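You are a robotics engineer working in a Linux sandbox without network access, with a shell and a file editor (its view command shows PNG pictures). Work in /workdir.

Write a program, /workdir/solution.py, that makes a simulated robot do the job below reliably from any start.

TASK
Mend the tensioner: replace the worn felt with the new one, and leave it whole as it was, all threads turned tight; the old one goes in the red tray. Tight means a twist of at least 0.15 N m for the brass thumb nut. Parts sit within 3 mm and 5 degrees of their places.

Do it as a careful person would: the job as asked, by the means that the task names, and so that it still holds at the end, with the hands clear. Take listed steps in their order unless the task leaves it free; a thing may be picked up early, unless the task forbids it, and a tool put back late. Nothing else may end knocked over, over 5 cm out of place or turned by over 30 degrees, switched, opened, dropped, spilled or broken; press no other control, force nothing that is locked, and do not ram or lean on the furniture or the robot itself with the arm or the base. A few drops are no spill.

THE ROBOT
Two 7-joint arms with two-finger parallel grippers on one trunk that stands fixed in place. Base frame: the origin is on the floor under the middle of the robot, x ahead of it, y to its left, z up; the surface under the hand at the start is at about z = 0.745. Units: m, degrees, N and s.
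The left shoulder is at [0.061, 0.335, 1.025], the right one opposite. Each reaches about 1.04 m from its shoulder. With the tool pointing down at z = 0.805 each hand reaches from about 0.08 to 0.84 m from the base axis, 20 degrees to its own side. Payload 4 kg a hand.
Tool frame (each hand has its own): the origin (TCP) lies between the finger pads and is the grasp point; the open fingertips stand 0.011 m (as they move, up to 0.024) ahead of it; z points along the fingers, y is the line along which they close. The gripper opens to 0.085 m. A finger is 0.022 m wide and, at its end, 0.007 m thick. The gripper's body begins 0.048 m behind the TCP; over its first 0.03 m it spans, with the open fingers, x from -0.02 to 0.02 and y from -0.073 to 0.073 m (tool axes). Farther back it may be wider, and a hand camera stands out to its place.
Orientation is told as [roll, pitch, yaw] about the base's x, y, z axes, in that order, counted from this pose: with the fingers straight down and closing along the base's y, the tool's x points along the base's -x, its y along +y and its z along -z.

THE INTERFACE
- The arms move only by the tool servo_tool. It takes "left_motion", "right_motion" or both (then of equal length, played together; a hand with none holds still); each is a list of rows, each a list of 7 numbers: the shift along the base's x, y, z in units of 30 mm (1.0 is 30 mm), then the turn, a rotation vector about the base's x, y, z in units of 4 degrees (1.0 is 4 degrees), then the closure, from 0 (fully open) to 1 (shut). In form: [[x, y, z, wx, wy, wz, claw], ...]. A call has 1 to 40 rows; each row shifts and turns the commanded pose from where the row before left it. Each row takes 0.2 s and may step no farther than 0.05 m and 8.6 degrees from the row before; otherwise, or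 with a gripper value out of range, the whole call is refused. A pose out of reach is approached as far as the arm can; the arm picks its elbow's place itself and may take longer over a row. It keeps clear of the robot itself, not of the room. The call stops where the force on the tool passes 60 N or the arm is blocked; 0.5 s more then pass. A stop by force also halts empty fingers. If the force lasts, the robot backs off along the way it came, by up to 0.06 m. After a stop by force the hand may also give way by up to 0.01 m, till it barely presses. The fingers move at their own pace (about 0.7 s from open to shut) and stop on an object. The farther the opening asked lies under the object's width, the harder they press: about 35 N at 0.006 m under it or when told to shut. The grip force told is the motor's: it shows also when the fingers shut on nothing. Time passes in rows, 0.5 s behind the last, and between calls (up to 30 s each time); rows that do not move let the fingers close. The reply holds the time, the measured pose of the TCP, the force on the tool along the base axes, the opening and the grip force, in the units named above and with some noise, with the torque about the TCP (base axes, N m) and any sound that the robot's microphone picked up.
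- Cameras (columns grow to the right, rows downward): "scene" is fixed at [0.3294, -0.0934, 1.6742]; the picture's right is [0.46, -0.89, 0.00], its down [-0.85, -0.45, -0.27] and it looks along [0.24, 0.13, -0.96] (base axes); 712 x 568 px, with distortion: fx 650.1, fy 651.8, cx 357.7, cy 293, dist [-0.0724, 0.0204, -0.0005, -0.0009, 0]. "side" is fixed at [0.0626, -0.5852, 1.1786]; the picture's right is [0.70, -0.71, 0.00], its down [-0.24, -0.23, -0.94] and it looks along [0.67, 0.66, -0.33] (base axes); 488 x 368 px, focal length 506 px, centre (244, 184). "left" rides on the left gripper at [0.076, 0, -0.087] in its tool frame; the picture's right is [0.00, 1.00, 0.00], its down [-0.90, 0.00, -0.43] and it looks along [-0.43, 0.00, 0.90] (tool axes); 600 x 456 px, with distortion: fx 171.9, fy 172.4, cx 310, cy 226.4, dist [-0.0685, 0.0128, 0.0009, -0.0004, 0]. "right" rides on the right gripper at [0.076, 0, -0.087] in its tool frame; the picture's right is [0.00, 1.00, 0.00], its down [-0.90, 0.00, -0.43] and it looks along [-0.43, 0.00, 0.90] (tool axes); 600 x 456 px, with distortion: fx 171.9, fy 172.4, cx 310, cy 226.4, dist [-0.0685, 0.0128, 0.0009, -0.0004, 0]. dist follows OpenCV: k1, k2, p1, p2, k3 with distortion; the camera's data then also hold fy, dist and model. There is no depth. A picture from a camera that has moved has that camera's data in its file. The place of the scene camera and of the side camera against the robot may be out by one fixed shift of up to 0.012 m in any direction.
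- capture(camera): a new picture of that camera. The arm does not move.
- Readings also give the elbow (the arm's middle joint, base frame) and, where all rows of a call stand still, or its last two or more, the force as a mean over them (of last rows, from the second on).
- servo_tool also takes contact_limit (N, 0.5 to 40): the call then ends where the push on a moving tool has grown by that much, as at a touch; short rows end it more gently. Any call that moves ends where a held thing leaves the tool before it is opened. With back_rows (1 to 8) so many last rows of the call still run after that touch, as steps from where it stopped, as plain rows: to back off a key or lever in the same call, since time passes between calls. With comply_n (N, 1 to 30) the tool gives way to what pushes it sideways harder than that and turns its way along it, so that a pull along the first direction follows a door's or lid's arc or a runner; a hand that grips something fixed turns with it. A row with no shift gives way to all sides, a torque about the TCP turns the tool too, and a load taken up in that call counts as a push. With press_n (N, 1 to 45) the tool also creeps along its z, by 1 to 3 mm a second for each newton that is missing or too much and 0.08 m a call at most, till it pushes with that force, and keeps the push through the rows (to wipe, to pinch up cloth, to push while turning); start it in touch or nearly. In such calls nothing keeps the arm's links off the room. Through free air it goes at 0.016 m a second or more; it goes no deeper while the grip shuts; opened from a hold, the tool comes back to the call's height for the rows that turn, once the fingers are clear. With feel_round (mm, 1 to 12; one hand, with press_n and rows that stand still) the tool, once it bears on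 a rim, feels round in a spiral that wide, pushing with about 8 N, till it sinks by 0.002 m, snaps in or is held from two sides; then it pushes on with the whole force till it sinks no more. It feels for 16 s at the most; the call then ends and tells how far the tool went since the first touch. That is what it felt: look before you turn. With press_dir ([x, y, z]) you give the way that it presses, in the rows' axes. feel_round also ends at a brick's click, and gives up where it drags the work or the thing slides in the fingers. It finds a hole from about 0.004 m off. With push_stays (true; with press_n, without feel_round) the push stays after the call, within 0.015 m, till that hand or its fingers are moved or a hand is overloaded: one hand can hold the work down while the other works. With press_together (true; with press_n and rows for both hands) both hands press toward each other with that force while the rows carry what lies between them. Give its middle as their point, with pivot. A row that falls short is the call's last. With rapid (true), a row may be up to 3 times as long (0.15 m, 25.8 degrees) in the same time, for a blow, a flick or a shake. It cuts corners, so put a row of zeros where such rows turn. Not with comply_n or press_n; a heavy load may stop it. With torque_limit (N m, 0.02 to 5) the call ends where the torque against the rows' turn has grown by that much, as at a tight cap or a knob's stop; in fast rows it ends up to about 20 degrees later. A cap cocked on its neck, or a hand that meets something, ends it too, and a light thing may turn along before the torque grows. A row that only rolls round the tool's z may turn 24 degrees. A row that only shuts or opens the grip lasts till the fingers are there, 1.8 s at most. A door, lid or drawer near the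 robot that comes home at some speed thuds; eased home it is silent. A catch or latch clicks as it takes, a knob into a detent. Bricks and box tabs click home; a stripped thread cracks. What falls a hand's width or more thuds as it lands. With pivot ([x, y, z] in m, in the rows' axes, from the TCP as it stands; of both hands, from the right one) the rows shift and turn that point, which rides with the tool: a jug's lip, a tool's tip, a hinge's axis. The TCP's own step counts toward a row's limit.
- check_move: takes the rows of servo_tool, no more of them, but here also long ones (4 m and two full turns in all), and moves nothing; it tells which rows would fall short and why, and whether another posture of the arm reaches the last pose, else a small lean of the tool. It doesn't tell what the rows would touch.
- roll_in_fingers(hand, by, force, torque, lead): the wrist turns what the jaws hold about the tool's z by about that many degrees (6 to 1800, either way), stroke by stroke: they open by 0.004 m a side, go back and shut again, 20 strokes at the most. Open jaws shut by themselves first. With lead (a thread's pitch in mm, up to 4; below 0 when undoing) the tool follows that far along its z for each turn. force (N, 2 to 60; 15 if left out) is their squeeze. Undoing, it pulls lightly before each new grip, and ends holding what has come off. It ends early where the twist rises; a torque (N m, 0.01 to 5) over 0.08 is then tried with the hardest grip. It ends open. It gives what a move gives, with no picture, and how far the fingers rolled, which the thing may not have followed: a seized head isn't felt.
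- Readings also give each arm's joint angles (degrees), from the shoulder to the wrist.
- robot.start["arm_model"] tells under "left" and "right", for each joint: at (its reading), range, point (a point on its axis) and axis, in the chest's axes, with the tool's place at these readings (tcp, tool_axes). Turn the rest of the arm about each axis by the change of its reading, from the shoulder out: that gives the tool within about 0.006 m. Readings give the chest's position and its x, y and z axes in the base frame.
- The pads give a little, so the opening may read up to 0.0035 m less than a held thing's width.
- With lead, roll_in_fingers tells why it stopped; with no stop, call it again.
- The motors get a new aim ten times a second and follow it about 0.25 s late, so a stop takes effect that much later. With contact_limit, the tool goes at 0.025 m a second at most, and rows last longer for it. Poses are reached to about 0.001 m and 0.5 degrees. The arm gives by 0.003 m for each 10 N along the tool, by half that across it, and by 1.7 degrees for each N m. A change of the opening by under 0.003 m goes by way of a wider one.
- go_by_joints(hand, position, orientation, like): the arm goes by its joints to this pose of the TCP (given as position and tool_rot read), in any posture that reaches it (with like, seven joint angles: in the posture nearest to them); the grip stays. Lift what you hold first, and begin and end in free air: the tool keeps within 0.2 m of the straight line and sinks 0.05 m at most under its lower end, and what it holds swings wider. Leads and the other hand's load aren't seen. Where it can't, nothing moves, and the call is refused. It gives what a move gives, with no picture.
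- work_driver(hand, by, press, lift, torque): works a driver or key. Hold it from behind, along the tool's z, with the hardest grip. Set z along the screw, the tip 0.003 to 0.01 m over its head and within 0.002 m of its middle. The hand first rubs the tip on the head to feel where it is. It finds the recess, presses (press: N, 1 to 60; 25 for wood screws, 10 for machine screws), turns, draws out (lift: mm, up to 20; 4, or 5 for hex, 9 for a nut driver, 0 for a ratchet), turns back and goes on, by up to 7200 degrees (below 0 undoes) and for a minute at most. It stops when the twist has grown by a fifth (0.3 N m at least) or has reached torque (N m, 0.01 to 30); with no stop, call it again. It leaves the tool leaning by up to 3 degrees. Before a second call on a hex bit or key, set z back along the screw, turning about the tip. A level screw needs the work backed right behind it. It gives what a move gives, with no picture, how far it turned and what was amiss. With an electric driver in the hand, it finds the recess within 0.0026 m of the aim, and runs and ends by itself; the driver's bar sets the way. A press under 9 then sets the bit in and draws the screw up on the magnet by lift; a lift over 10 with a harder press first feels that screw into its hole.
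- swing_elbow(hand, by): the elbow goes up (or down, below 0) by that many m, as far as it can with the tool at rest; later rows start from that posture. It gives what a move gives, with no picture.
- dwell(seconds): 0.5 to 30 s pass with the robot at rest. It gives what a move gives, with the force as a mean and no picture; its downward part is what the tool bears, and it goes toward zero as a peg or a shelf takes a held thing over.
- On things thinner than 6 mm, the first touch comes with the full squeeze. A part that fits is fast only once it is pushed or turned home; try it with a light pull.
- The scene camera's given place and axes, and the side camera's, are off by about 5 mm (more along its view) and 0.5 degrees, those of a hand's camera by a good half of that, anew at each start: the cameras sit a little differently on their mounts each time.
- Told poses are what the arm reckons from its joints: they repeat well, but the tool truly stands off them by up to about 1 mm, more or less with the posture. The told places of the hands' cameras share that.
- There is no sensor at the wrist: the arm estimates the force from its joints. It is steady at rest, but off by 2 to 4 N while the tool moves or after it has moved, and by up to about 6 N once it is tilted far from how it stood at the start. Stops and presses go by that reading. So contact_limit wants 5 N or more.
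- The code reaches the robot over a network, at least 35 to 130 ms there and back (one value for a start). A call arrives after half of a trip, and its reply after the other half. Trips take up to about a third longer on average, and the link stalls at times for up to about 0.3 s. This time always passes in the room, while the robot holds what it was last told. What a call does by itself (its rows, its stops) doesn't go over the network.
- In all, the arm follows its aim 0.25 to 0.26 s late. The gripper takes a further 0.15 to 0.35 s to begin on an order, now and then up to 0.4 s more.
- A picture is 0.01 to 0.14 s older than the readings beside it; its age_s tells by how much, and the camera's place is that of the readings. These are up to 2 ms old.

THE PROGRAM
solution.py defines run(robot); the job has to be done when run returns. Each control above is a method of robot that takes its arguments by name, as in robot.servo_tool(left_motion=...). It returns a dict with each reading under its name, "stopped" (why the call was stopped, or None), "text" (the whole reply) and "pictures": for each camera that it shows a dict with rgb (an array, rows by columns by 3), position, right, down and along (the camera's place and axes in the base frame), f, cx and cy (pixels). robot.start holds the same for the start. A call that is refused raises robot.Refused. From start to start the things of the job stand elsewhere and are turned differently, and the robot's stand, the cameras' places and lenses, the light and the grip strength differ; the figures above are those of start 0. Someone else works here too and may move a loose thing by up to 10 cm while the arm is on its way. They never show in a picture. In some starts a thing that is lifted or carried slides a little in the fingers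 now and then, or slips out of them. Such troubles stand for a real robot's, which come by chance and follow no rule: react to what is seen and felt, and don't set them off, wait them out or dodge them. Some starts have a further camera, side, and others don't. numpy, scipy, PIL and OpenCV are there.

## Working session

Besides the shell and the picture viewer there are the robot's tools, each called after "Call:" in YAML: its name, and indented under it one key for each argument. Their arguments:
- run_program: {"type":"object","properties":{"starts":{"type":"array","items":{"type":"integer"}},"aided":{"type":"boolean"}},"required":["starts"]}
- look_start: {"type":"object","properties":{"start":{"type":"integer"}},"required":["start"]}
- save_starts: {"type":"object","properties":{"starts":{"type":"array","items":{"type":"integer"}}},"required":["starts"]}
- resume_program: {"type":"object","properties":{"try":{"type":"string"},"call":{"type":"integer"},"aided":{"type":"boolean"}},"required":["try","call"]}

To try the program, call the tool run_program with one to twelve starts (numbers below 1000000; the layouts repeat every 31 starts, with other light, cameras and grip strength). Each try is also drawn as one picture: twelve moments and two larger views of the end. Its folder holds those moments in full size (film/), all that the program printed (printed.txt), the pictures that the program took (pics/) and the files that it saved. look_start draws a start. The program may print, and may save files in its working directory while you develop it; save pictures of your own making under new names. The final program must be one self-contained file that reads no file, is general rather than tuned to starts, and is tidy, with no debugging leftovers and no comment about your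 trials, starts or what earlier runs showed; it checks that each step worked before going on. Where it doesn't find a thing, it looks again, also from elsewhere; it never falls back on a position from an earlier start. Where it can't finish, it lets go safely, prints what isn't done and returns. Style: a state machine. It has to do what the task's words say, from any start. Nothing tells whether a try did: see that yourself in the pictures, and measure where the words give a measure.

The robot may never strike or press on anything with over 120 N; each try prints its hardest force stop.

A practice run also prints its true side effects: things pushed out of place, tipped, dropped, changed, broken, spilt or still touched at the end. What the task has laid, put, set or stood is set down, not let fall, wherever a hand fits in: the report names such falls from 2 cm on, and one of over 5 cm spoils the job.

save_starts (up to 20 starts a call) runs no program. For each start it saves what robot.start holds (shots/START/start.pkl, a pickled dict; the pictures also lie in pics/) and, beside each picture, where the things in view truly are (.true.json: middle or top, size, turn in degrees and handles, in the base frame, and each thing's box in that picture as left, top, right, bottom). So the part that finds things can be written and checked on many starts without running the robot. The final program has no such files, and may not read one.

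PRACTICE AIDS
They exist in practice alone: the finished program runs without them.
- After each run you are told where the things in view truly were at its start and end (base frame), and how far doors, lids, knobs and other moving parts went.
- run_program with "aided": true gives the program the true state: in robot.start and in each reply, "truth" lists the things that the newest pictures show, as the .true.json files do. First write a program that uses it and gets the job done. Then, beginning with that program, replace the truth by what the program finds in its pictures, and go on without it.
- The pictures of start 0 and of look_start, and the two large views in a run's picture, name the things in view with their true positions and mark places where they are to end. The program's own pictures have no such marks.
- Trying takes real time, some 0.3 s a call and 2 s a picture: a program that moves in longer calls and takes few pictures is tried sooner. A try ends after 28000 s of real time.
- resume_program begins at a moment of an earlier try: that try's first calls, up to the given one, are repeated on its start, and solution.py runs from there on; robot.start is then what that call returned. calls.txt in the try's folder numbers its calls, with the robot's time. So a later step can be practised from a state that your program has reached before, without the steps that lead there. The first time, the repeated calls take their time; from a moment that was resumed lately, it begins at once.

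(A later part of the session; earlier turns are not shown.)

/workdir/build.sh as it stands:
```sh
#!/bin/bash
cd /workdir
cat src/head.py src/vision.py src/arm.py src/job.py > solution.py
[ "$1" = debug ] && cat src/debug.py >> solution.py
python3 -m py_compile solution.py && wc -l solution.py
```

```bash
cd /workdir && cat src/vision.py
```

```text
# ---------------------------------------------------------------- seeing

class View:
    """A picture with its camera's model; `fix` shifts and turns the camera in its own axes."""

    def __init__(self, picture, fix=np.zeros(6)):
        self.picture = picture
        self.rgb = np.asarray(picture["rgb"])[..., :3]
        axes = np.array([picture["right"], picture["down"], picture["along"]], float)
        self.origin = np.array(picture["position"], float) + fix[:3] @ axes
        self.axes = Rotation.from_rotvec(fix[3:]).as_matrix() @ axes
        self.focal = np.array([picture["f"], picture.get("fy", picture["f"])], float)
        self.centre = np.array([picture["cx"], picture["cy"]], float)
        self.dist = np.zeros(5) if picture.get("dist") is None else np.array(picture["dist"], float)
        self.size = np.array(self.rgb.shape[1::-1])

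    def pixels(self, points):
        local = (np.asarray(points, float) - self.origin) @ self.axes.T
        depth = np.maximum(local[..., 2], 1e-6)
        x, y = local[..., 0] / depth, local[..., 1] / depth
        r2 = x * x + y * y
        k1, k2, p1, p2, k3 = self.dist
        gain = 1 + r2 * (k1 + r2 * (k2 + r2 * k3))
        bent = np.stack([x * gain + 2 * p1 * x * y + p2 * (r2 + 2 * x * x),
                         y * gain + 2 * p2 * x * y + p1 * (r2 + 2 * y * y)], axis=-1)
        in_field = r2 < 0.4 * np.sum((self.size / self.focal) ** 2)
        return np.where(in_field[..., None], bent * self.focal + self.centre, -10.0)

    def sample(self, points):
        """The colours at a grid of points, and which of these points the picture shows."""
        at = self.pixels(points).astype(np.float32)
        shown = np.all((at > 1) & (at < self.size - 2), axis=-1)
        colours = cv2.remap(self.rgb.astype(np.float32), at, None, cv2.INTER_CUBIC, borderMode=cv2.BORDER_REPLICATE)
        return np.maximum(colours, 0) * shown[..., None], shown

    def white(self, near, half=0.2):
        """The colour of the table, the brightest wide surface round a point."""
        colours, shown = self.sample(square(near, half, half / 40))
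        colours = colours[shown]
        if len(colours) < 50:
            return np.full(3, 255.0)
        level = colours.min(axis=1)
        low, high = np.percentile(level, [75, 92])
        return np.median(colours[(level >= low) & (level <= high)], axis=0) + 1


def square(centre, half, step):
    line = np.arange(-round(half / step), round(half / step) + 1) * step
    x, y = np.meshgrid(line, line)
    return np.stack([x, y, np.zeros_like(x)], axis=-1) + centre


class Plan:
    """A view redrawn from straight above, on the level plane through `centre`."""

    def __init__(self, view, centre, half, step, white):
        self.step = step
        self.points = square(centre, half, step)
        colours, self.shown = view.sample(self.points)
        self.rgb = (colours / white).astype(np.float32)
        red, green, blue = np.moveaxis(self.rgb, -1, 0)
        self.light = self.rgb.mean(axis=-1)
        self.yellow = (green - blue) / (green + blue + 0.05)
        self.red = (red - green) / (red + green + 0.05)

    def offsets(self, reach):
        return np.moveaxis(square(STILL, reach + 2 * self.step, self.step)[..., :2], -1, 0)

    def mean(self, layer, weights):
        return cv2.filter2D(layer.astype(np.float32), -1, (weights / np.abs(weights).sum()).astype(np.float32))

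    def zone(self, layer, inner, outer):
        """The layer's mean between two circles round each point."""
        radius = np.hypot(*self.offsets(outer))
        return self.mean(layer, 1.0 * ((radius >= inner) & (radius <= outer)))

    def slopes(self):
        level = np.log(self.rgb + 0.1)
        per_mm = 0.001 / (8 * self.step)
        return cv2.Sobel(level, -1, 1, 0) * per_mm, cv2.Sobel(level, -1, 0, 1) * per_mm

    def ring(self, radius):
        """How well the edges round each point follow a circle: 1 for a whole one, 0 for none."""
        dx, dy = self.slopes()
        energy = (dx * dx + dy * dy).sum(axis=-1) + 0.03 ** 2
        x, y = self.offsets(radius)
        weights = np.maximum(0, 1 - np.abs(np.hypot(x, y) - radius) / (1.2 * self.step))
        angle = 2 * np.arctan2(y, x)
        fit = 0
        for layer, wave in (((dx * dx - dy * dy), np.cos(angle)), (2 * dx * dy, np.sin(angle))):
            fit = fit + cv2.filter2D(layer.sum(axis=-1) / energy, -1, (weights * wave / weights.sum()).astype(np.float32))
        return fit

    def peaks(self, score, least, spacing=0.02):
        """The local maxima of a score as (value, point), the best first."""
        size = 2 * int(spacing / self.step) + 1
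        score = (score * self.shown).astype(np.float32)
        top = (score >= least) & (score >= cv2.dilate(score, np.ones((size, size), np.uint8)))
        return sorted(zip(score[top], self.points[top]), key=lambda peak: -peak[0])


def find_tensioner(view, near, half):
    """The top of the brass nut on its labelled plate, and the way the label faces; or None."""
    white = view.white(at_height(near, TABLE), half)
    plan = Plan(view, at_height(near, TABLE + NUT.seat + NUT.height), half, 0.002, white)
    brass = ramp(plan.yellow, 0.12, 0.28)
    ways = direction(np.arange(0.0, 360.0, 2.0))[:, None]
    line = np.cross(UP, ways) * np.linspace(-0.036, 0.036, 25)[:, None]
    found = []
    for score, top in plan.peaks(plan.zone(brass, 0.004, 0.013) - plan.zone(brass, 0.018, 0.026), 0.8):
        foot = at_height(top, TABLE + PLATE_TOP)
        light = lambda out: np.log((view.sample(foot + ways * out + line)[0] / white).mean(axis=-1) + 0.1)
        contrast = np.max([np.clip(np.minimum(light(out - 0.008), light(out + 0.008)) - light(out), -0.1, 0.3).mean(axis=1)
                           for out in LABEL_OFFSET + np.arange(-0.004, 0.005, 0.002)], axis=0)
        contrast[ways[:, 0] @ top > 0] = 0
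        if contrast.max() > 0.12:
            found.append((contrast.max() * score, top, ways[contrast.argmax(), 0]))
    return max(found, key=lambda entry: entry[0])[1:] if found else None


def find_holder(view, near, half):
    """Where a white felt lies on the black holder, as (score, top of the felt)."""
    white = view.white(at_height(near, TABLE), half)
    top = Plan(view, at_height(near, TABLE + HOLDER_SEAT + NEW.height), half, 0.002, white)
    base = Plan(view, at_height(near, TABLE + 0.005), half, 0.002, white)
    pale, black = ramp(top.light, 0.35, 0.55) * (top.yellow < 0.2), ramp(base.light, 0.55, 0.35)
    score = top.zone(pale, 0.006, 0.014) * base.zone(black, 0.020, 0.028) * base.zone(1 - black, 0.036, 0.044)
    return top.peaks(score, 0.6)


def find_tray(view, near, half):
    """Where the red tray stands, as (score, middle of its rim)."""
    white = view.white(at_height(near, TABLE), half)
    plan = Plan(view, at_height(near, TABLE + TRAY_RIM), half, 0.003, white)
    red = ramp(plan.red, 0.22, 0.35) * (plan.yellow < 0.2)
    layer = red - (1 - red) * ramp(plan.light, 0.4, 0.6)
    x, y = plan.offsets(np.hypot(*TRAY_SIZE) / 2)
    fits = []
    for along in direction(np.arange(0.0, 180.0, 7.5)):
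        inside = (np.abs(x * along[0] + y * along[1]) < TRAY_SIZE[0] / 2) & (np.abs(y * along[0] - x * along[1]) < TRAY_SIZE[1] / 2)
        fits.append(plan.mean(layer, 1.0 * inside))
    return plan.peaks(np.max(fits, axis=0), 0.45, 0.05)


def likeness(plan, part):
    """How well the colours round each point suit the part's top, from 0 to 1."""
    brass, dark = ramp(plan.yellow, 0.15, 0.3), ramp(plan.light, 0.55, 0.4)
    plain = ramp(plan.red, 0.3, 0.2)
    if part is NUT:
        return plan.zone(brass, 0.005, 0.012)
    if part is WORN:
        return plan.zone(dark * plain * ramp(plan.yellow, 0.42, 0.3), 0.006, 0.014)
    pale = ramp(plan.light, 0.25, 0.4) * plain * (1 - brass)
    if part is NEW:
        return plan.zone(pale, 0.006, 0.014)
    face = plan.zone(plan.light, 0.0045, 0.009)
    return plan.zone(pale, 0.0045, 0.009) * ramp(plan.zone(plan.light, 0, 0.0016) / (face + 0.01), 0.9, 0.65)


def find_part(view, part, foot, half, least=0.2):
    """Where the part lies level with `foot` and near it, as (score, its foot)."""
    white = view.white(at_height(foot, TABLE))
    plans = {rise: Plan(view, foot + rise * UP, half + 0.022, 0.001, white) for _, rise in part.rings}
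    weights = np.sqrt([radius for radius, _ in part.rings])
    fit = np.average([plans[rise].ring(radius) for radius, rise in part.rings], axis=0, weights=weights)
    top = plans[part.height]
    peaks = top.peaks(fit * likeness(top, part), least, 0.01)
    return [(score, point - part.height * UP) for score, point in peaks if apart(point, foot) <= half]


def centre_of(view, part, foot):
    """The part's foot to a fraction of a millimetre, from the edges of its top."""
    ways = direction(np.arange(0.0, 360.0, 7.5))
    rays = np.arange(len(ways))
    reach = np.arange(-0.002, 0.00201, 0.00025)
    radii = [radius for radius, _ in (part.rings[:1] if part in (NUT, DISC) else part.rings)]
    centre = foot + part.height * UP
    for _ in range(3):
        edges = []
        for radius in radii:
            colours = np.sqrt(view.sample(centre + ways[:, None] * (radius + reach)[:, None])[0] + 5)
            change = colours[:, 4:] - colours[:, :-4]
            if part is NUT:
                strength = change[..., 0] - change[..., 2]
            elif part is DISC:
                strength = change.sum(axis=-1)
            else:
                strength = np.linalg.norm(change, axis=-1)
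            k = np.clip(strength.argmax(axis=1), 1, strength.shape[1] - 2)
            before, peak, after = (strength[rays, k + shift] for shift in (-1, 0, 1))
            between = np.clip(0.5 * (before - after) / np.minimum(before - 2 * peak + after, -1e-6), -1, 1)
            edges.append(1000 * ways[:, :2] * (radius + reach[k + 2] + 0.00025 * between)[:, None])
        misfit = lambda x: np.concatenate([np.linalg.norm(edge - x[:2], axis=1) - size for edge, size in zip(edges, x[2:])])
        fit = least_squares(misfit, np.r_[0, 0, 1000 * np.array(radii)], loss="cauchy", f_scale=0.3)
        centre = centre + np.r_[fit.x[:2], 0] / 1000
    return centre - part.height * UP


def fit_camera(marks, top, height_doubt):
    """The hand camera's true mounting and the nut's true top, from its (picture, pixel) in several views."""
    def unpack(x):
        return np.r_[x[:3] / 1000, np.radians(x[3:6])], top + x[6:] / 1000

    def misfit(x):
        fix, point = unpack(x)
        seen = np.concatenate([View(picture, fix).pixels(point) - pixel for picture, pixel in marks])
        return np.r_[seen / 0.25, x[:3] / 3.0, x[3:6] / 0.3, x[6:8] / 30, x[8] / (1000 * height_doubt)]

    fit = least_squares(misfit, np.zeros(9))
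    return (*unpack(fit.x), 0.25 * np.abs(fit.fun[:2 * len(marks)]).max())


class TableMap:
    """Where the hand camera last saw bare table."""
    HALF, STEP = 0.27, 0.003

    def __init__(self, centre):
        self.centre = centre
        self.points = square(centre, self.HALF, self.STEP)
        self.bare = np.zeros(self.points.shape[:2], bool)

    def update(self, view, tcp, turn):
        plan = Plan(view, self.centre, self.HALF, self.STEP, view.white(at_height(tcp, TABLE)))
        edge = np.sqrt(sum(slope ** 2 for slope in plan.slopes()).sum(axis=-1))
        bare = (plan.light > 0.45) & (np.abs(plan.yellow) < 0.08) & (np.abs(plan.red) < 0.08) & (edge < 0.05)
        camera, rays = (view.origin - tcp) @ turn.as_matrix(), (self.points - view.origin) @ turn.as_matrix()
        at_tips = camera + rays * (camera[2] + 0.026) / np.maximum(-rays[..., 2:], 1e-6)
        past_tips = at_tips[..., 0] + 0.026
        behind_fingers = (past_tips > 0) & (np.abs(at_tips[..., 1]) < 0.05 + 1.5 * past_tips)
        near = np.linalg.norm(rays, axis=-1) < 0.36
        seen = cv2.erode((plan.shown & near & ~behind_fingers).astype(np.uint8), np.ones((5, 5), np.uint8)) > 0
        self.bare[seen] = bare[seen]

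    def block(self, point, radius):
        self.bare[np.linalg.norm((self.points - point)[..., :2], axis=-1) < radius] = False

    def room(self):
        """Each point's distance from anything that is not bare table."""
        return self.STEP * cv2.distanceTransform(np.pad(self.bare, 1).astype(np.uint8), cv2.DIST_L2, 5)[1:-1, 1:-1]
```

```bash
cd /workdir && cat src/arm.py
```

```text
# ---------------------------------------------------------------- moving

FULL_GAP = 0.085
ELBOW_LEAN = -20.0    # degrees out of the upright plane; keeps the elbow over the bench
EASY_REACH = 0.720    # from shoulder to wrist
FULL_REACH = 0.732


def attitude(yaw, tilt=0.0):
    """The fingers point down, lean forward by `tilt` and are then turned by `yaw`."""
    return Rotation.from_euler("yz", [-tilt, yaw], degrees=True)


def wrapped(degrees):
    return (degrees + 180.0) % 360.0 - 180.0


def tip_length(gap):
    """How far the fingertips stand ahead of the TCP at this opening."""
    return float(np.interp(gap, [0.0, 0.021, 0.035, 0.047, 0.059, 0.085], [0.0241, 0.0243, 0.0235, 0.0220, 0.0196, 0.0113]))


class Step(NamedTuple):
    """One row of a motion: a shift, a rotation vector in degrees, and a new opening if any."""
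    shift: np.ndarray = STILL
    twist: np.ndarray = STILL
    opening: float = None


def spin(degrees, rise=0.0):
    """The steps that turn the upright tool about its axis."""
    count = max(1, int(np.ceil(abs(degrees) / 24)))
    return [Step(UP * rise / count, UP * degrees / count)] * count


class Kinematics:
    def __init__(self, model, chest):
        self.at = np.array(model["at"])
        self.points = np.array(model["point"]) + chest
        self.axes = np.array(model["axis"]) / np.linalg.norm(model["axis"], axis=1, keepdims=True)
        self.tcp = np.array(model["tcp"]) + chest
        self.tool = np.array(model["tool_axes"]).T
        self.shoulder = self.points[1]
        self.hand_length = float((self.tcp - self.points[5]) @ self.tool[:, 2])

    def forward(self, joints):
        """The TCP, the tool's turn and the elbow's lean at these joint angles."""
        turns = Rotation.from_rotvec(self.axes * np.radians(joints - self.at)[:, None]).as_matrix()
        turn, shift, points = np.eye(3), np.zeros(3), []
        for own, point in zip(turns, self.points):
            points.append(turn @ point + shift)
            shift = turn @ (point - own @ point) + shift
            turn = turn @ own
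        line, elbow = points[5] - points[1], points[3] - points[1]
        left = np.cross(UP, line)
        above = np.cross(line, left)
        lean = np.arctan2(elbow @ left / np.linalg.norm(left), elbow @ above / np.linalg.norm(above))
        return turn @ self.tcp + shift, Rotation.from_matrix(turn @ self.tool @ np.diag([-1.0, 1.0, -1.0])), np.degrees(lean)

    def posture(self, tcp, turn, near):
        def misfit(joints):
            at, turned, lean = self.forward(joints)
            return np.r_[1000 * (at - tcp), (turned * turn.inv()).as_rotvec(degrees=True), 0.1 * (lean - ELBOW_LEAN)]
        return wrapped(least_squares(misfit, near, max_nfev=60).x)

    def stretch(self, tcp, turn):
        return np.linalg.norm(tcp + turn.apply(UP) * self.hand_length - self.shoulder, axis=-1)


class Arm:
    """One arm, steered by a working point that rides with the tool."""

    def __init__(self, robot, side):
        self.robot, self.side, self.reply = robot, side, robot.start
        self.model = Kinematics(robot.start["arm_model"][side], np.array(robot.start["chest position"]))
        self.lead = STILL       # from the TCP to the working point, in the axes of the upright tool
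        self.opening = FULL_GAP
        self.held = None        # the width of what the fingers carry
        self.aim, self.aim_turn = self.tcp, self.turn

    def read(self, name):
        return np.array(self.reply[f"{self.side}_{name}"], float)

    @property
    def tcp(self):
        return self.read("position")

    @property
    def turn(self):
        return Rotation.from_euler("xyz", self.read("tool_rot"), degrees=True)

    @property
    def point(self):
        return self.tcp + self.turn.apply(self.lead)

    @property
    def gap(self):
        return float(self.read("finger_gap"))

    @property
    def yaw(self):
        return self.aim_turn.as_euler("xyz", degrees=True)[2]

    def steer_by(self, point):
        self.lead = self.turn.inv().apply(point - self.tcp)

    def heading(self, point):
        """The yaw for work at a point: the camera on the robot's side, the wrist clear of its stop."""
        out = point - self.model.shoulder
        return np.degrees(np.arctan2(out[1], out[0])) - 25.0

    def tilt_for(self, tips):
        """The least lean of the fingers that brings their tips to a point."""
        for tilt in range(0, 46, 3):
            turn = attitude(self.heading(tips), tilt)
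            if self.model.stretch(tips + turn.apply(UP) * tip_length(0.03), turn) <= EASY_REACH:
                return tilt
        return None

    def call(self, control, **arguments):
        self.reply = getattr(self.robot, control)(hand=self.side, **arguments)
        self.aim, self.aim_turn = self.tcp, self.turn
        return self.reply["stopped"]

    def go_by_joints(self, tcp, turn):
        like = self.model.posture(tcp, turn, self.read("joint angles"))
        return self.call("go_by_joints", position=tcp.tolist(), like=like.tolist(),
                         orientation=turn.as_euler("xyz", degrees=True).tolist())

    def play(self, steps, **limits):
        """Plays a list of steps; returns why they ended early, if they did."""
        for first in range(0, len(steps), 40):
            rows = []
            for step in steps[first:first + 40]:
                self.opening = self.opening if step.opening is None else step.opening
                self.aim = self.aim + step.shift
                self.aim_turn = Rotation.from_rotvec(step.twist, degrees=True) * self.aim_turn
                rows.append([*(step.shift / 0.03).tolist(), *(step.twist / 4).tolist(), 1 - self.opening / FULL_GAP])
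            self.reply = self.robot.servo_tool(**{f"{self.side}_motion": rows}, **limits)
            stop = self.reply["stopped"] or ("out of reach" if "out of reach" in self.reply["text"] else None)
            if stop or "press_n" in limits:
                self.aim, self.aim_turn = self.tcp, self.turn
            if self.held and (self.gap < self.held - 0.004 or "left the tool" in (stop or "")):
                raise Slip
            if stop:
                return stop
        return None

    def true_aim(self):
        """Draws the reckoned aim toward the measured place, so that no drift builds up."""
        self.aim = (self.aim + self.tcp) / 2

    def steps_to(self, goal, turn=None, speed=0.12, floor=None):
        """The steps that take the working point straight to `goal`, but nowhere lower than `floor(point)`."""
        start, tcp = self.aim + self.aim_turn.apply(self.lead), self.aim
        twist = STILL if turn is None else (turn * self.aim_turn.inv()).as_rotvec(degrees=True)
        count = int(np.ceil(max(np.linalg.norm(goal - start) / (0.2 * speed), np.linalg.norm(twist) / 7, 1)))
        steps = []
        for share in np.linspace(0, 1, count + 1)[1:]:
            point = start + share * (goal - start)
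            if floor:
                point[2] = max(point[2], floor(point))
            reached = point - (Rotation.from_rotvec(share * twist, degrees=True) * self.aim_turn).apply(self.lead)
            steps.append(Step(reached - tcp, twist / count))
            tcp = reached
        return steps

    def move(self, goal, turn=None, speed=0.12, floor=None, **limits):
        stop = self.play(self.steps_to(goal, turn, speed, floor) + [Step()], **limits)
        self.true_aim()
        return stop

    def lower(self, goal, speed=0.015):
        """Lowers the working point to `goal`, or until it bears on something; returns its height."""
        before = np.inf
        for _ in range(5):
            if not self.move(goal, speed=speed, contact_limit=6) or before - self.point[2] < 0.0006:
                break
            before = self.point[2]
        return self.point[2]

    def steps_round_to(self, yaw):
        return spin(wrapped(yaw - self.yaw))

    def set_opening(self, opening):
        self.play([Step(opening=opening)])
```

```bash
cd /workdir && cat src/job.py && cat src/debug.py
```

```text
# ---------------------------------------------------------------- the job

BENCH = np.array([0.65, 0.0, TABLE])
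REST = {"left": np.array([0.38, 0.20, 1.10]), "right": np.array([0.36, -0.42, 1.10])}
HOVER = 0.062         # the empty fingertips travel this high
CARRY = 0.036         # a carried part travels this high,
OVER_STUD = 0.053     # and this high near the stud
NUT_LOOSE = 0.041     # the nut's foot where the thread begins
PITCH = 0.001
STROKE = 120.0
TIGHT = 0.35          # N m at the wrist
SQUEEZE = 0.008       # the opening asked for lies this far under a part's width
SETBACKS = 20


class Job:
    """The state machine: each state is a method that returns the next state."""

    def __init__(self, robot):
        self.robot = robot
        self.arms = {side: Arm(robot, side) for side in ("left", "right")}
        self.arm = None
        self.todo = [("undo the thumb nut", NUT, self.unscrew),
                     ("take the thumb nut off", NUT, self.park),
                     ("take the pressure disc off", DISC, self.park),
                     ("put the worn felt in the tray", WORN, self.discard),
                     ("fit the new felt", NEW, self.fit),
                     ("fit the pressure disc", DISC, self.fit),
                     ("put the thumb nut on", NUT, self.fit),
                     ("turn the thumb nut tight", NUT, self.screw)]
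        self.setbacks = 0
        self.fix, self.marks = np.zeros(6), []      # the hand camera's correction, and the views it rests on
        self.stud = self.front = self.map = None    # the stud's axis at the table top; the way the plate faces
        self.tray = self.holder = None
        self.places = {}                            # the foot of each part
        self.grip_tilt = 0                          # the tool's lean at which the held part is level
        self.strokes = 0                            # how many strokes the thread is long

    @property
    def part(self):
        return self.todo[0][1]

    def run(self):
        state = self.survey
        try:
            while state:
                try:
                    state = state()
                except Slip:
                    state = self.slipped
        except (Trouble, self.robot.Refused) as reason:
            self.let_go()
            print(f"Stopped: {reason}. Not done: {'; '.join(step[0] for step in self.todo) or 'move the hand clear'}.")

    def retry(self, state, reason):
        self.setbacks += 1
        if self.setbacks > SETBACKS:
            raise Trouble(reason)
        print(f"{reason}; trying again")
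        return state

    def step_done(self):
        print(f"done: {self.todo.pop(0)[0]}")
        return self.next_step

    def next_step(self):
        if not self.todo:
            return self.withdraw
        _, part, goal = self.todo[0]
        if goal in (self.unscrew, self.screw) or self.arm.held:
            return goal
        if goal == self.discard and self.tray is None:
            return self.seek_tray
        return self.grip if self.on_stud(part) else self.find

    # ---- finding the bench

    def survey(self):
        """Finds the tensioner, the holder and the tray, and chooses the arm."""
        found = None
        for pictures in self.survey_pictures():
            for view in (View(pictures[name]) for name in ("scene", "side", "left", "right") if name in pictures):
                found = found or find_tensioner(view, BENCH, 0.5)
                if found:
                    self.note_loose_things(view, found[0])
            if found and self.holder is not None:
                break
        if not found:
            raise Trouble("the tensioner is not to be seen")
        top, self.front = found
        self.stud = at_height(top, TABLE)

        def stretch(arm, point):
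            return arm.model.stretch(at_height(point, TABLE + HOVER + tip_length(0.03)), attitude(0))

        def effort(arm):
            to_holder = 0 if self.holder is None else stretch(arm, self.holder)
            return stretch(arm, self.stud) + 0.3 * to_holder + 10 * max(0, stretch(arm, self.stud) - FULL_REACH)

        self.arm, idle = sorted(self.arms.values(), key=effort)
        idle.move(REST[idle.side], speed=0.2)
        return self.overview

    def survey_pictures(self):
        yield self.robot.start["pictures"]
        for tilt in (25, 45):
            for arm in self.arms.values():
                arm.move(REST[arm.side], attitude(0, tilt), speed=0.2)
            yield {name: self.robot.capture(camera=name)["pictures"][name] for name in ("scene", "left", "right")}

    def note_loose_things(self, view, near):
        """Takes the holder and the tray from a view if they are still unknown."""
        if self.holder is None:
            for _, top in find_holder(view, near, 0.4)[:1]:
                self.holder = self.places[NEW] = at_height(top, TABLE + HOLDER_SEAT)
        if self.tray is None:
            for _, rim in find_tray(view, near, 0.4)[:1]:
                self.tray = at_height(rim, TABLE + TRAY_FLOOR)

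    def overview(self):
        """Brings the hand over the bench and finds the nut with its camera."""
        arm = self.arm
        back = -direction(arm.heading(self.stud) + 25.0)
        if arm.go_by_joints(at_height(self.stud + 0.08 * back, TABLE + 0.185), attitude(arm.heading(self.stud))):
            raise Trouble("the way to the bench is blocked")
        self.marks, self.map = [], TableMap(self.stud)
        for shift in (STILL, 0.04 * back, -0.05 * UP):
            arm.move(arm.point + shift)
            view = self.look()
            if self.sight_nut(view, 0.045):
                self.note_loose_things(view, self.stud)
                return self.calibrate
        raise Trouble("the thumb nut is not to be seen from close by")

    def sight_nut(self, view, within):
        """Adds a view of the seated nut to those that fix the camera and the stud."""
        found = find_part(view, NUT, self.stud + NUT.seat * UP, within, 0.4)
        if found:
            self.marks.append((view.picture, view.pixels(centre_of(view, NUT, found[0][1]) + NUT.height * UP)))
            self.fit_stud(0.001)
        return bool(found)

    def fit_stud(self, height_doubt):
        stack = (NUT.seat + NUT.height) * UP
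        self.fix, top, miss = fit_camera(self.marks, self.stud + stack, height_doubt)
        self.stud = at_height(top, self.stud[2])
        return miss

    def calibrate(self):
        """Views the nut from three sides and touches its top: this gives the stud and the camera's error."""
        arm = self.arm
        yaw = arm.heading(self.stud)
        arm.lead, arm.opening = -tip_length(0.03) * UP, 0.05
        self.travel(self.stud + HOVER * UP, attitude(yaw))
        seen = []
        for turn in (0, -STROKE / 2, -STROKE):
            arm.play(arm.steps_round_to(yaw + turn) + [Step()] * 2)
            seen.append(self.sight_nut(self.look(), 0.02))
        top = self.touch_nut()
        if not all(seen) or abs(top - TABLE - NUT.seat - NUT.height) > 0.005:
            return self.retry(self.overview, "the thumb nut is not where it seemed to be")
        self.stud = at_height(self.stud, top - NUT.seat - NUT.height)
        if self.fit_stud(0.0002) > 1.0:
            return self.retry(self.overview, "the views of the thumb nut disagree")
        self.places.update({part: self.stud + part.seat * UP for part in (NUT, DISC, WORN)})
        return self.next_step

    def touch_nut(self):
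        """The height of the seated nut's top, felt with the fingertips."""
        arm = self.arm
        top = self.stud + (NUT.seat + NUT.height) * UP
        arm.lead = -tip_length(0.015) * UP
        self.rise(HOVER)
        arm.set_opening(0.015)
        arm.move(top + 0.008 * UP, speed=0.05)
        height = arm.lower(top - 0.006 * UP, speed=0.01)
        arm.move(top + 0.010 * UP, speed=0.05)
        return height

    # ---- the thread

    def reach_round_nut(self, foot):
        arm = self.arm
        arm.lead = -(tip_length(NUT.width) + NUT.tips) * UP
        arm.set_opening(NUT.width + 0.011)
        arm.move(at_height(foot, arm.point[2]), attitude(arm.yaw))
        return arm.lower(foot, speed=0.025) < foot[2] + 0.002

    def regrip_nut(self, foot, yaw):
        """Opens, winds the hand back to `yaw` and grips the nut again."""
        arm = self.arm
        arm.play([Step(opening=NUT.width + 0.010), *arm.steps_to(foot, attitude(arm.yaw)), *arm.steps_round_to(yaw),
                  Step(opening=NUT.width - SQUEEZE)])
        if abs(arm.gap - NUT.width) > 0.0025:
            raise Trouble("the thumb nut is not between the fingers")

    def nut_lifts(self):
        """Tries the gripped nut with a light pull; a thread that holds it keeps the hand down."""
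        before = self.arm.point[2]
        self.arm.play([Step(0.004 * UP), Step()])
        risen = self.arm.point[2] - before
        self.arm.play([Step(-0.004 * UP)])
        return risen > 0.002

    def unscrew(self):
        arm, rise = self.arm, PITCH * STROKE / 360
        if not self.reach_round_nut(self.places[NUT]):
            self.rise(HOVER)
            return self.retry(self.overview, "the fingers do not pass the thumb nut")
        expected = round((NUT_LOOSE - NUT.seat) / rise)
        while self.strokes < 2 * expected:
            foot = self.stud + min(NUT.seat + self.strokes * rise, NUT_LOOSE) * UP
            self.regrip_nut(foot, arm.heading(self.stud) - STROKE)
            arm.play(spin(STROKE, rise))
            arm.true_aim()
            self.strokes += 1
            if self.strokes >= expected - 1 and self.nut_lifts():
                self.places[NUT] = self.stud + NUT_LOOSE * UP
                arm.steer_by(self.places[NUT])
                arm.held = NUT.width
                return self.step_done()
        raise Trouble("the thumb nut does not come off")

    def screw(self):
        """Starts the nut on its thread and runs it down."""
        arm, rise = self.arm, PITCH * STROKE / 360
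        yaw, loose = arm.heading(self.stud), self.stud + NUT_LOOSE * UP
        if not self.reach_round_nut(loose):
            return self.retry(self.refit_nut, "the fingers do not pass the thumb nut")
        for _ in range(7):
            self.regrip_nut(loose, yaw)
            arm.play([Step(-0.002 * UP), *spin(-STROKE, -rise), Step(0.002 * UP)])
            if not self.nut_lifts():
                break
        else:
            return self.retry(self.refit_nut, "the thread does not take")
        for stroke in range(1, self.strokes + 6):
            self.regrip_nut(loose - min(stroke * rise, NUT_LOOSE - NUT.seat) * UP, yaw)
            resists = arm.play(spin(-STROKE, -rise), torque_limit=0.25)
            arm.true_aim()
            if (resists or stroke >= self.strokes) and self.tighten(TIGHT if stroke < self.strokes + 3 else 0.7 * TIGHT):
                return self.check_stack
        raise Trouble("the thumb nut does not come tight")

    def tighten(self, torque):
        arm = self.arm
        arm.play([Step(opening=NUT.width + 0.010), *arm.steps_round_to(arm.heading(self.stud) - 20)])
        stop = arm.call("roll_in_fingers", by=90, force=25, torque=torque, lead=1000 * PITCH)
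        return "torque asked" in (stop or "")

    def refit_nut(self):
        self.arm.set_opening(NUT.width + 0.011)
        self.rise(HOVER)
        self.todo[:0] = [("take the thumb nut off again", NUT, self.park), ("put the thumb nut on", NUT, self.fit)]
        return self.next_step

    def check_stack(self):
        """The tight nut must stand as high as it did before."""
        off = self.touch_nut() - self.stud[2] - NUT.seat - NUT.height
        if abs(off) > 0.002:
            raise Trouble(f"the thumb nut is tight {1000 * off:.1f} mm off its seat")
        return self.step_done()

    # ---- fetching a part

    def on_stud(self, part):
        return part in self.places and apart(self.places[part], self.stud) < 0.001

    def support(self, point):
        """The foot of a part that lies at this place: on the plate, in the tray or on the table."""
        offset = point - self.stud
        if abs(offset @ self.front) < 0.037 and abs(offset @ np.cross(UP, self.front)) < 0.087:
            return at_height(point, self.stud[2] + PLATE_TOP)
        return at_height(point, self.stud[2] + (TRAY_FLOOR if self.in_tray(point) else 0))

    def in_tray(self, point):
        return self.tray is not None and apart(point, self.tray) < 0.042

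    def sightings(self, view, part, near, half):
        """Where a view shows the part lying, the likeliest place first."""
        level = at_height(near, self.stud[2] + PLATE_TOP / 2)
        found = [(score, self.support(foot)) for score, foot in find_part(view, part, level, half, 0.42)]
        if part in (NEW, WORN):
            discs = [foot for _, foot in find_part(view, DISC, level, half + 0.01, 0.42)]
            found = [(score, foot) for score, foot in found if all(apart(foot, disc) > 0.015 for disc in discs)]
        if part is NEW:
            for _, top in find_holder(view, near, half + 0.045):
                found += [(score + 0.3, foot) for score, foot
                          in find_part(view, NEW, at_height(top, self.stud[2] + HOLDER_SEAT), 0.008, 0.3)]
        return [foot for _, foot in sorted(found, key=lambda entry: -entry[0]) if apart(foot, self.stud) > 0.028]

    def scene(self):
        return View(self.robot.capture(camera="scene")["pictures"]["scene"])

    def lookout(self, point):
        """Raises the open hand over a point, but not behind the stud; tells whether it reaches there."""
        point = at_height(point + self.front * max(0.03, (self.stud - point) @ self.front + 0.02), TABLE + 0.14)
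        tilt = self.arm.tilt_for(point)
        if tilt is not None:
            self.rise(HOVER)
            self.arm.opening = FULL_GAP
            self.travel(point, attitude(self.arm.heading(point), tilt))
        return tilt is not None

    def search_views(self, near):
        """Views of the bench round a point: from the scene camera, then from several places with the hand."""
        yield self.scene()
        along = np.cross(UP, self.front)
        for ahead, aside in ((0, 0), (0, -0.1), (0, 0.1), (0.08, 0.2), (0.1, 0), (0.08, -0.2)):
            if self.lookout(near) and self.lookout(near + ahead * self.front + aside * along):
                views = self.look(), self.scene()
                self.lookout(near)
                yield from views

    def find(self):
        """Brings the open hand over the part, wherever it lies by now."""
        part = self.part
        near = self.places.get(part, self.stud)
        if part in self.places and self.close_in(part, near):
            return self.found
        doubted = []
        for view in self.search_views(near):
            for foot in self.sightings(view, part, near, 0.3)[:3]:
                if all(apart(foot, other) > 0.015 for other in doubted):
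                    if self.close_in(part, foot):
                        return self.found
                    doubted.append(foot)
        raise Trouble(f"the {part.name} is not to be found")

    def close_in(self, part, foot):
        """Hovers over a place and follows the part from there until it lies right under the hand."""
        for _ in range(4):
            if not self.hover_over(part, foot):
                return False
            view = self.look()
            seen = self.sightings(view, part, foot, 0.13)
            if not seen:
                return False
            aimed, foot = foot, centre_of(view, part, seen[0])
            if apart(aimed, foot) < 0.012:
                self.places[part] = foot
                return True
        return False

    def found(self):
        foot = self.places[self.part]
        if foot[2] > self.stud[2] + HOLDER_SEAT - 0.001:
            self.holder = foot
        if self.part is WORN and self.in_tray(foot):
            return self.check_tray
        return self.grip

    def hover_over(self, part, foot):
        """Stands the open fingers over a part, turned so that they can come down beside it."""
        arm = self.arm
        above = at_height(foot, self.stud[2] + HOVER)
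        tilt = 0 if apart(foot, self.stud) < 0.001 else arm.tilt_for(above)
        if tilt is None:
            return False
        self.rise(HOVER)
        yaw = arm.heading(foot) + (0 if tilt else self.free_turn(part, foot))
        on_holder = apart(foot, self.stud) > 0.001 and foot[2] > self.stud[2] + HOLDER_SEAT - 0.001
        tips = (-0.002 if on_holder else part.tips + 0.011 * np.sin(np.radians(tilt))) * UP
        arm.lead = -attitude(0, tilt).inv().apply(tips) - tip_length(part.width) * UP
        arm.opening, self.grip_tilt = part.width + 0.013, tilt
        self.travel(above, attitude(yaw, tilt))
        return True

    def free_turn(self, part, foot):
        """The least turn of the hand that keeps both fingers off the things round a part."""
        post = 0.062 * np.cross(UP, self.front)
        things = [(self.stud, 0.019), (self.stud + 0.008 * self.front + post, 0.009), (self.stud + 0.008 * self.front - post, 0.009),
                  (self.holder, 0.030), (self.tray, 0.052)]
        things += [(place, other.radius) for other, place in self.places.items() if other is not part]
        things = [(place, radius) for place, radius in things if place is not None and apart(place, foot) > radius]

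        def room(turn):
            finger = direction(self.arm.heading(foot) + turn + 90) * (part.width / 2 + 0.010)
            return min([0.016] + [apart(foot + side * finger, place) - radius for place, radius in things for side in (1, -1)])

        return max((0, 15, -20, -40, -60, -80, -100, -120, -140), key=room)

    def grip(self):
        arm, part = self.arm, self.part
        foot = self.places[part]
        if self.on_stud(part):
            self.hover_over(part, foot)
        else:
            arm.move(at_height(foot, self.stud[2] + HOVER))
        height = arm.lower(foot, speed=0.025)
        if height < foot[2] + 0.005:
            arm.set_opening(part.width - SQUEEZE)
            if abs(arm.gap - part.width) < 0.002:
                centre = foot if self.on_stud(part) else self.held_centre(foot, 0.005)
                if centre is not None:
                    arm.steer_by(centre)
                    arm.held = part.width
                    return self.todo[0][2]
            arm.set_opening(part.width + 0.013)
        self.rise(HOVER)
        return self.retry(self.find, f"the {part.name} is not in the fingers")

    def held_centre(self, foot, within):
        view = self.look()
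        found = find_part(view, self.part, foot, within, 0.3)
        return centre_of(view, self.part, found[0][1]) if found else None

    def slipped(self):
        """The part has fallen back onto the stud, or lies near where the hand is."""
        arm, part = self.arm, self.part
        if apart(arm.point, self.stud) < 0.006:
            self.places[part] = self.stud + (NUT_LOOSE if part is NUT else part.seat) * UP
        else:
            self.places[part] = self.support(arm.point)
        if part is NUT and self.on_stud(NUT) and self.todo[0][2] == self.park:
            self.todo.insert(0, ("undo the thumb nut", NUT, self.unscrew))
        arm.held = None
        arm.set_opening(part.width + 0.013)
        self.rise(HOVER)
        return self.retry(self.next_step, f"the {part.name} slipped out")

    # ---- putting a part down

    def carry_floor(self, point):
        return self.stud[2] + np.interp(apart(point, self.stud), [0.05, 0.075], [OVER_STUD, CARRY])

    def carry(self, goal, tilt):
        """Lifts the held part and takes it over `goal`, no higher than it has to be."""
        arm = self.arm
        sag = self.part.radius * np.sin(np.radians(abs(tilt - self.grip_tilt)))
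        lifted = at_height(arm.point, self.carry_floor(arm.point))
        if arm.point[2] < lifted[2] - 0.002:
            arm.move(lifted, speed=0.04)
            if arm.point[2] < lifted[2] - 0.004:
                raise Slip
        self.travel(at_height(goal, self.carry_floor(goal) + sag), attitude(arm.heading(goal), tilt), 0.1, self.carry_floor)

    def release(self, foot, wider=0.012):
        self.arm.held = None
        self.places[self.part] = foot
        self.arm.set_opening(self.part.width + wider)
        self.rise(HOVER)

    def free_spot(self):
        """The nearest piece of bare table with room for the fingers, on the robot's side of the stud."""
        for part, place in self.places.items():
            if part is not self.part:
                self.map.block(place, part.radius)
        self.map.block(self.stud, 0.04)
        points, room = self.map.points, self.map.room()
        offset = points - self.stud
        stretch = self.arm.model.stretch(points + (HOVER + tip_length(0.03)) * UP, attitude(0))
        cost = np.linalg.norm(offset, axis=-1) + 8 * np.maximum(0, 0.048 - room)
        cost[(room < 0.028) | (offset @ self.front < 0) | (stretch > EASY_REACH)] = np.inf
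        if np.isinf(cost.min()):
            raise Trouble("there is no free place on the table")
        return at_height(points.reshape(-1, 3)[cost.argmin()], self.stud[2])

    def set_aside(self):
        """Sets the held part down on bare table; tells whether that worked."""
        self.look()
        spot = self.free_spot()
        self.carry(spot, self.grip_tilt)
        self.arm.move(spot + 0.016 * UP, speed=0.025, contact_limit=6)
        if -0.005 < self.arm.lower(spot - 0.006 * UP) - spot[2] < 0.012:
            self.release(spot)
            return True
        self.map.block(spot, 0.02)
        return False

    def park(self):
        if not self.set_aside():
            return self.retry(self.park, f"the {self.part.name} finds no footing")
        return self.step_done()

    def regrasp(self):
        """Puts the part down, so that it can be picked up afresh."""
        if not self.set_aside():
            return self.retry(self.regrasp, f"the {self.part.name} finds no footing")
        return self.next_step

    def sight_tray(self, view, near, half):
        found = find_tray(view, near, half)
        self.tray = at_height(found[0][1], self.stud[2] + TRAY_FLOOR) if found else None
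        return bool(found)

    def seek_tray(self):
        for view in self.search_views(self.stud):
            if self.sight_tray(view, self.stud, 0.45):
                return self.next_step
        raise Trouble("the red tray is not to be found")

    def carry_to_tray(self):
        tilt = self.arm.tilt_for(at_height(self.tray, self.stud[2] + HOVER))
        if tilt is None:
            raise Trouble("the red tray is out of reach")
        self.carry(self.tray, tilt)
        return tilt

    def discard(self):
        """Lays the worn felt in the middle of the tray."""
        aimed = self.tray
        self.carry_to_tray()
        if not (self.sight_tray(self.look(), aimed, 0.2) or self.sight_tray(self.scene(), aimed, 0.25)):
            return self.retry(self.regrasp, "the red tray has gone")
        if apart(aimed, self.tray) > 0.03:
            return self.retry(self.discard, "the red tray stands elsewhere")
        sag = WORN.radius * np.sin(np.radians(abs(self.carry_to_tray() - self.grip_tilt)))
        if self.arm.lower(self.tray - 0.004 * UP, speed=0.02) > self.tray[2] + sag + 0.009:
            return self.retry(self.discard, "the worn felt does not reach the tray's floor")
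        self.release(self.tray, wider=0.008)
        return self.check_tray

    def check_tray(self):
        view = self.look()
        if self.sight_tray(view, self.tray, 0.2):
            for _, foot in find_part(view, WORN, self.tray, 0.04, 0.3)[:1]:
                self.places[WORN] = foot
                return self.step_done()
        return self.retry(self.next_step, "the worn felt is not in the tray")

    def fit(self):
        """Puts the held part over the stud and lowers it to its seat."""
        arm, part = self.arm, self.part
        self.carry(self.stud, self.grip_tilt)
        centre = self.held_centre(arm.point, 0.008)
        if centre is None or apart(centre, arm.point) > 0.0012:
            return self.retry(self.regrasp, f"the {part.name} has shifted in the fingers")
        arm.steer_by(centre)
        if apart(arm.point, self.stud) > 0.0004:
            arm.move(at_height(self.stud, arm.point[2]))
        seat = self.stud + (NUT_LOOSE if part is NUT else part.seat) * UP
        goal = seat
        for _ in range(3):
            if abs(arm.lower(goal - 0.004 * UP) - seat[2]) < (0.003 if part is NUT else 0.0038):
                self.release(seat)
                return self.step_done()
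            arm.play([Step()] * 3, press_n=8, feel_round=4, press_dir=[0, 0, -1])
            goal = at_height(arm.point, seat[2])
        return self.retry(self.regrasp, f"the {part.name} does not go over the stud")

    # ---- small helpers and the end

    def look(self):
        arm = self.arm
        view = View(self.robot.capture(camera=arm.side)["pictures"][arm.side], self.fix)
        self.map.update(view, arm.tcp, arm.turn)
        return view

    def rise(self, height):
        """Lifts the working point straight up to this height over the table, if it is lower."""
        if self.arm.point[2] < self.stud[2] + height - 0.005:
            self.arm.move(at_height(self.arm.point, self.stud[2] + height), speed=0.08)

    def travel(self, goal, turn, speed=0.15, floor=None):
        stop = self.arm.move(goal, turn, speed, floor)
        if stop:
            raise Trouble(f"the hand's way is blocked: {stop}")

    def withdraw(self):
        self.rise(HOVER)
        self.arm.move(at_height(self.arm.point + 0.1 * self.front, TABLE + 0.17))
        return None

    def let_go(self):
        """Sets down whatever is held, opens the fingers and moves the hand clear."""
        if self.map is None:
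            return
        try:
            if self.arm.held:
                self.arm.lower(at_height(self.arm.point, self.stud[2] - 0.004))
        except (Slip, self.robot.Refused):
            pass
        self.arm.held = None
        self.arm.set_opening(min(FULL_GAP, self.arm.gap + 0.012))
        self.withdraw()


def run(robot):
    Job(robot).run()


# ======== debug harness (not part of the final program)
import pickle as _pk, traceback as _tb
_NAMES={'brass thumb nut':'nut','sprung pressure disc':'disc','worn felt':'worn','new felt':'new','red tray':'tray','felt holder':'hold'}
class _Spy:
    def __init__(s,robot):
        s.r=robot; s.start=robot.start; s.Refused=robot.Refused; s.f=open('log.txt','w'); s.n=0; s.job=None; s.caps=[]; s.last={}
    def w(s,*a):
        s.f.write(' '.join(str(x) for x in a)+'\n'); s.f.flush()
    def truth(s,r):
        out=[]
        for t in r.get('truth') or []:
            n=_NAMES.get(t['name'])
            if n:
                v=(tuple(t['centre']),t['tilt'],t['yaw'] if n=='nut' else 0)
                if s.last.get(n)!=v: out.append('%s %s t%s%s'%(n,t['centre'],t['tilt'],' y%d'%t['yaw'] if n=='nut' else ''))
                s.last[n]=v
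        return out
    def __getattr__(s,name):
        def f(**k):
            r=getattr(s.r,name)(**k); s.n+=1
            if name=='capture':
                s.w(s.n,'CAP',k['camera'],*s.truth(r))
                j=s.job
                s.caps.append(dict(n=s.n,cam=k['camera'],truth=r.get('truth'),fix=j.fix.copy(),tcp=j.arm and j.arm.tcp,rot=j.arm and j.arm.read('tool_rot'),stud=j.stud,front=j.front,state=s.state,part=j.todo[0][1].name if j.todo else None,held=j.arm and j.arm.held,point=j.arm and j.arm.point))
                _pk.dump(s.caps,open('caps.pkl','wb'))
                return r
            h=k.get('hand') or [x for x in k if x.endswith('_motion')][0][:-7]
            rows=len(k.get(h+'_motion',[])); kw={a:b for a,b in k.items() if not a.endswith('_motion') and a not in('hand','position','orientation','like')}
            extra=[l[:150] for l in r['text'].split('\n') if not l.startswith(('left','right','clock','chest','stops so'))]
            s.w(s.n,r['clock'],name[:5],rows,kw or '','p',r[h+'_position'],'r',r[h+'_tool_rot'],'F',r[h+'_force'],'g',r[h+'_finger_gap'],r[h+'_grip_force'],'el',round(r[h+'_elbow'][1],2),'q7',r[h+'_joint angles'][6],extra or '',*s.truth(r))
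            return r
        return f
def run(robot):
    spy=_Spy(robot); spy.state=''; spy.w('START',*spy.truth(robot.start))
    def wrap(name):
        g=getattr(Job,name)
        def h(self,*a,**k):
            spy.state=name; spy.w('==',name,self.todo[0][1].name if self.todo else '')
            return g(self,*a,**k)
        setattr(Job,name,h)
    def tell(name):
        g=getattr(Job,name)
        def h(self,*a,**k):
            r=g(self,*a,**k)
            spy.w('  ->',name,np.round(r,4).tolist() if r is not None else None,'point',self.arm.point.round(4).tolist(),*(['fix',(self.fix*[1e3,1e3,1e3,57.3,57.3,57.3]).round(2).tolist(),'stud',self.stud.round(4).tolist()] if name=='fit_stud' else []))
            return r
        setattr(Job,name,h)
    for n in 'survey overview calibrate unscrew screw check_stack find grip slipped park regrasp seek_tray discard check_tray fit withdraw let_go refit_nut'.split(): wrap(n)
    for n in 'fit_stud touch_nut held_centre free_spot sightings nut_lifts'.split(): tell(n)
    pr=print
    def quiet(*a):
        spy.w('PRINT',*a)
        if not str(a[0]).startswith('done'): pr(*a)
    globals()['print']=quiet
    job=Job(spy); spy.job=job
    try: job.run()
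    except Exception:
        spy.w(_tb.format_exc()); raise
    pr('left',len(job.todo),'setbacks',job.setbacks)
```

```bash
cd /workdir && ./build.sh debug && tail -3 solution.py && ls runs
```

```text
1133 solution.py
    except Exception:
        spy.w(_tb.format_exc()); raise
    pr('left',len(job.todo),'setbacks',job.setbacks)
003_start0
004_start0
005_start0
006_start0
007_start1
007_start7
008_start0
008_start1
008_start11
008_start6
009_start11
010_start11
011_start11
```

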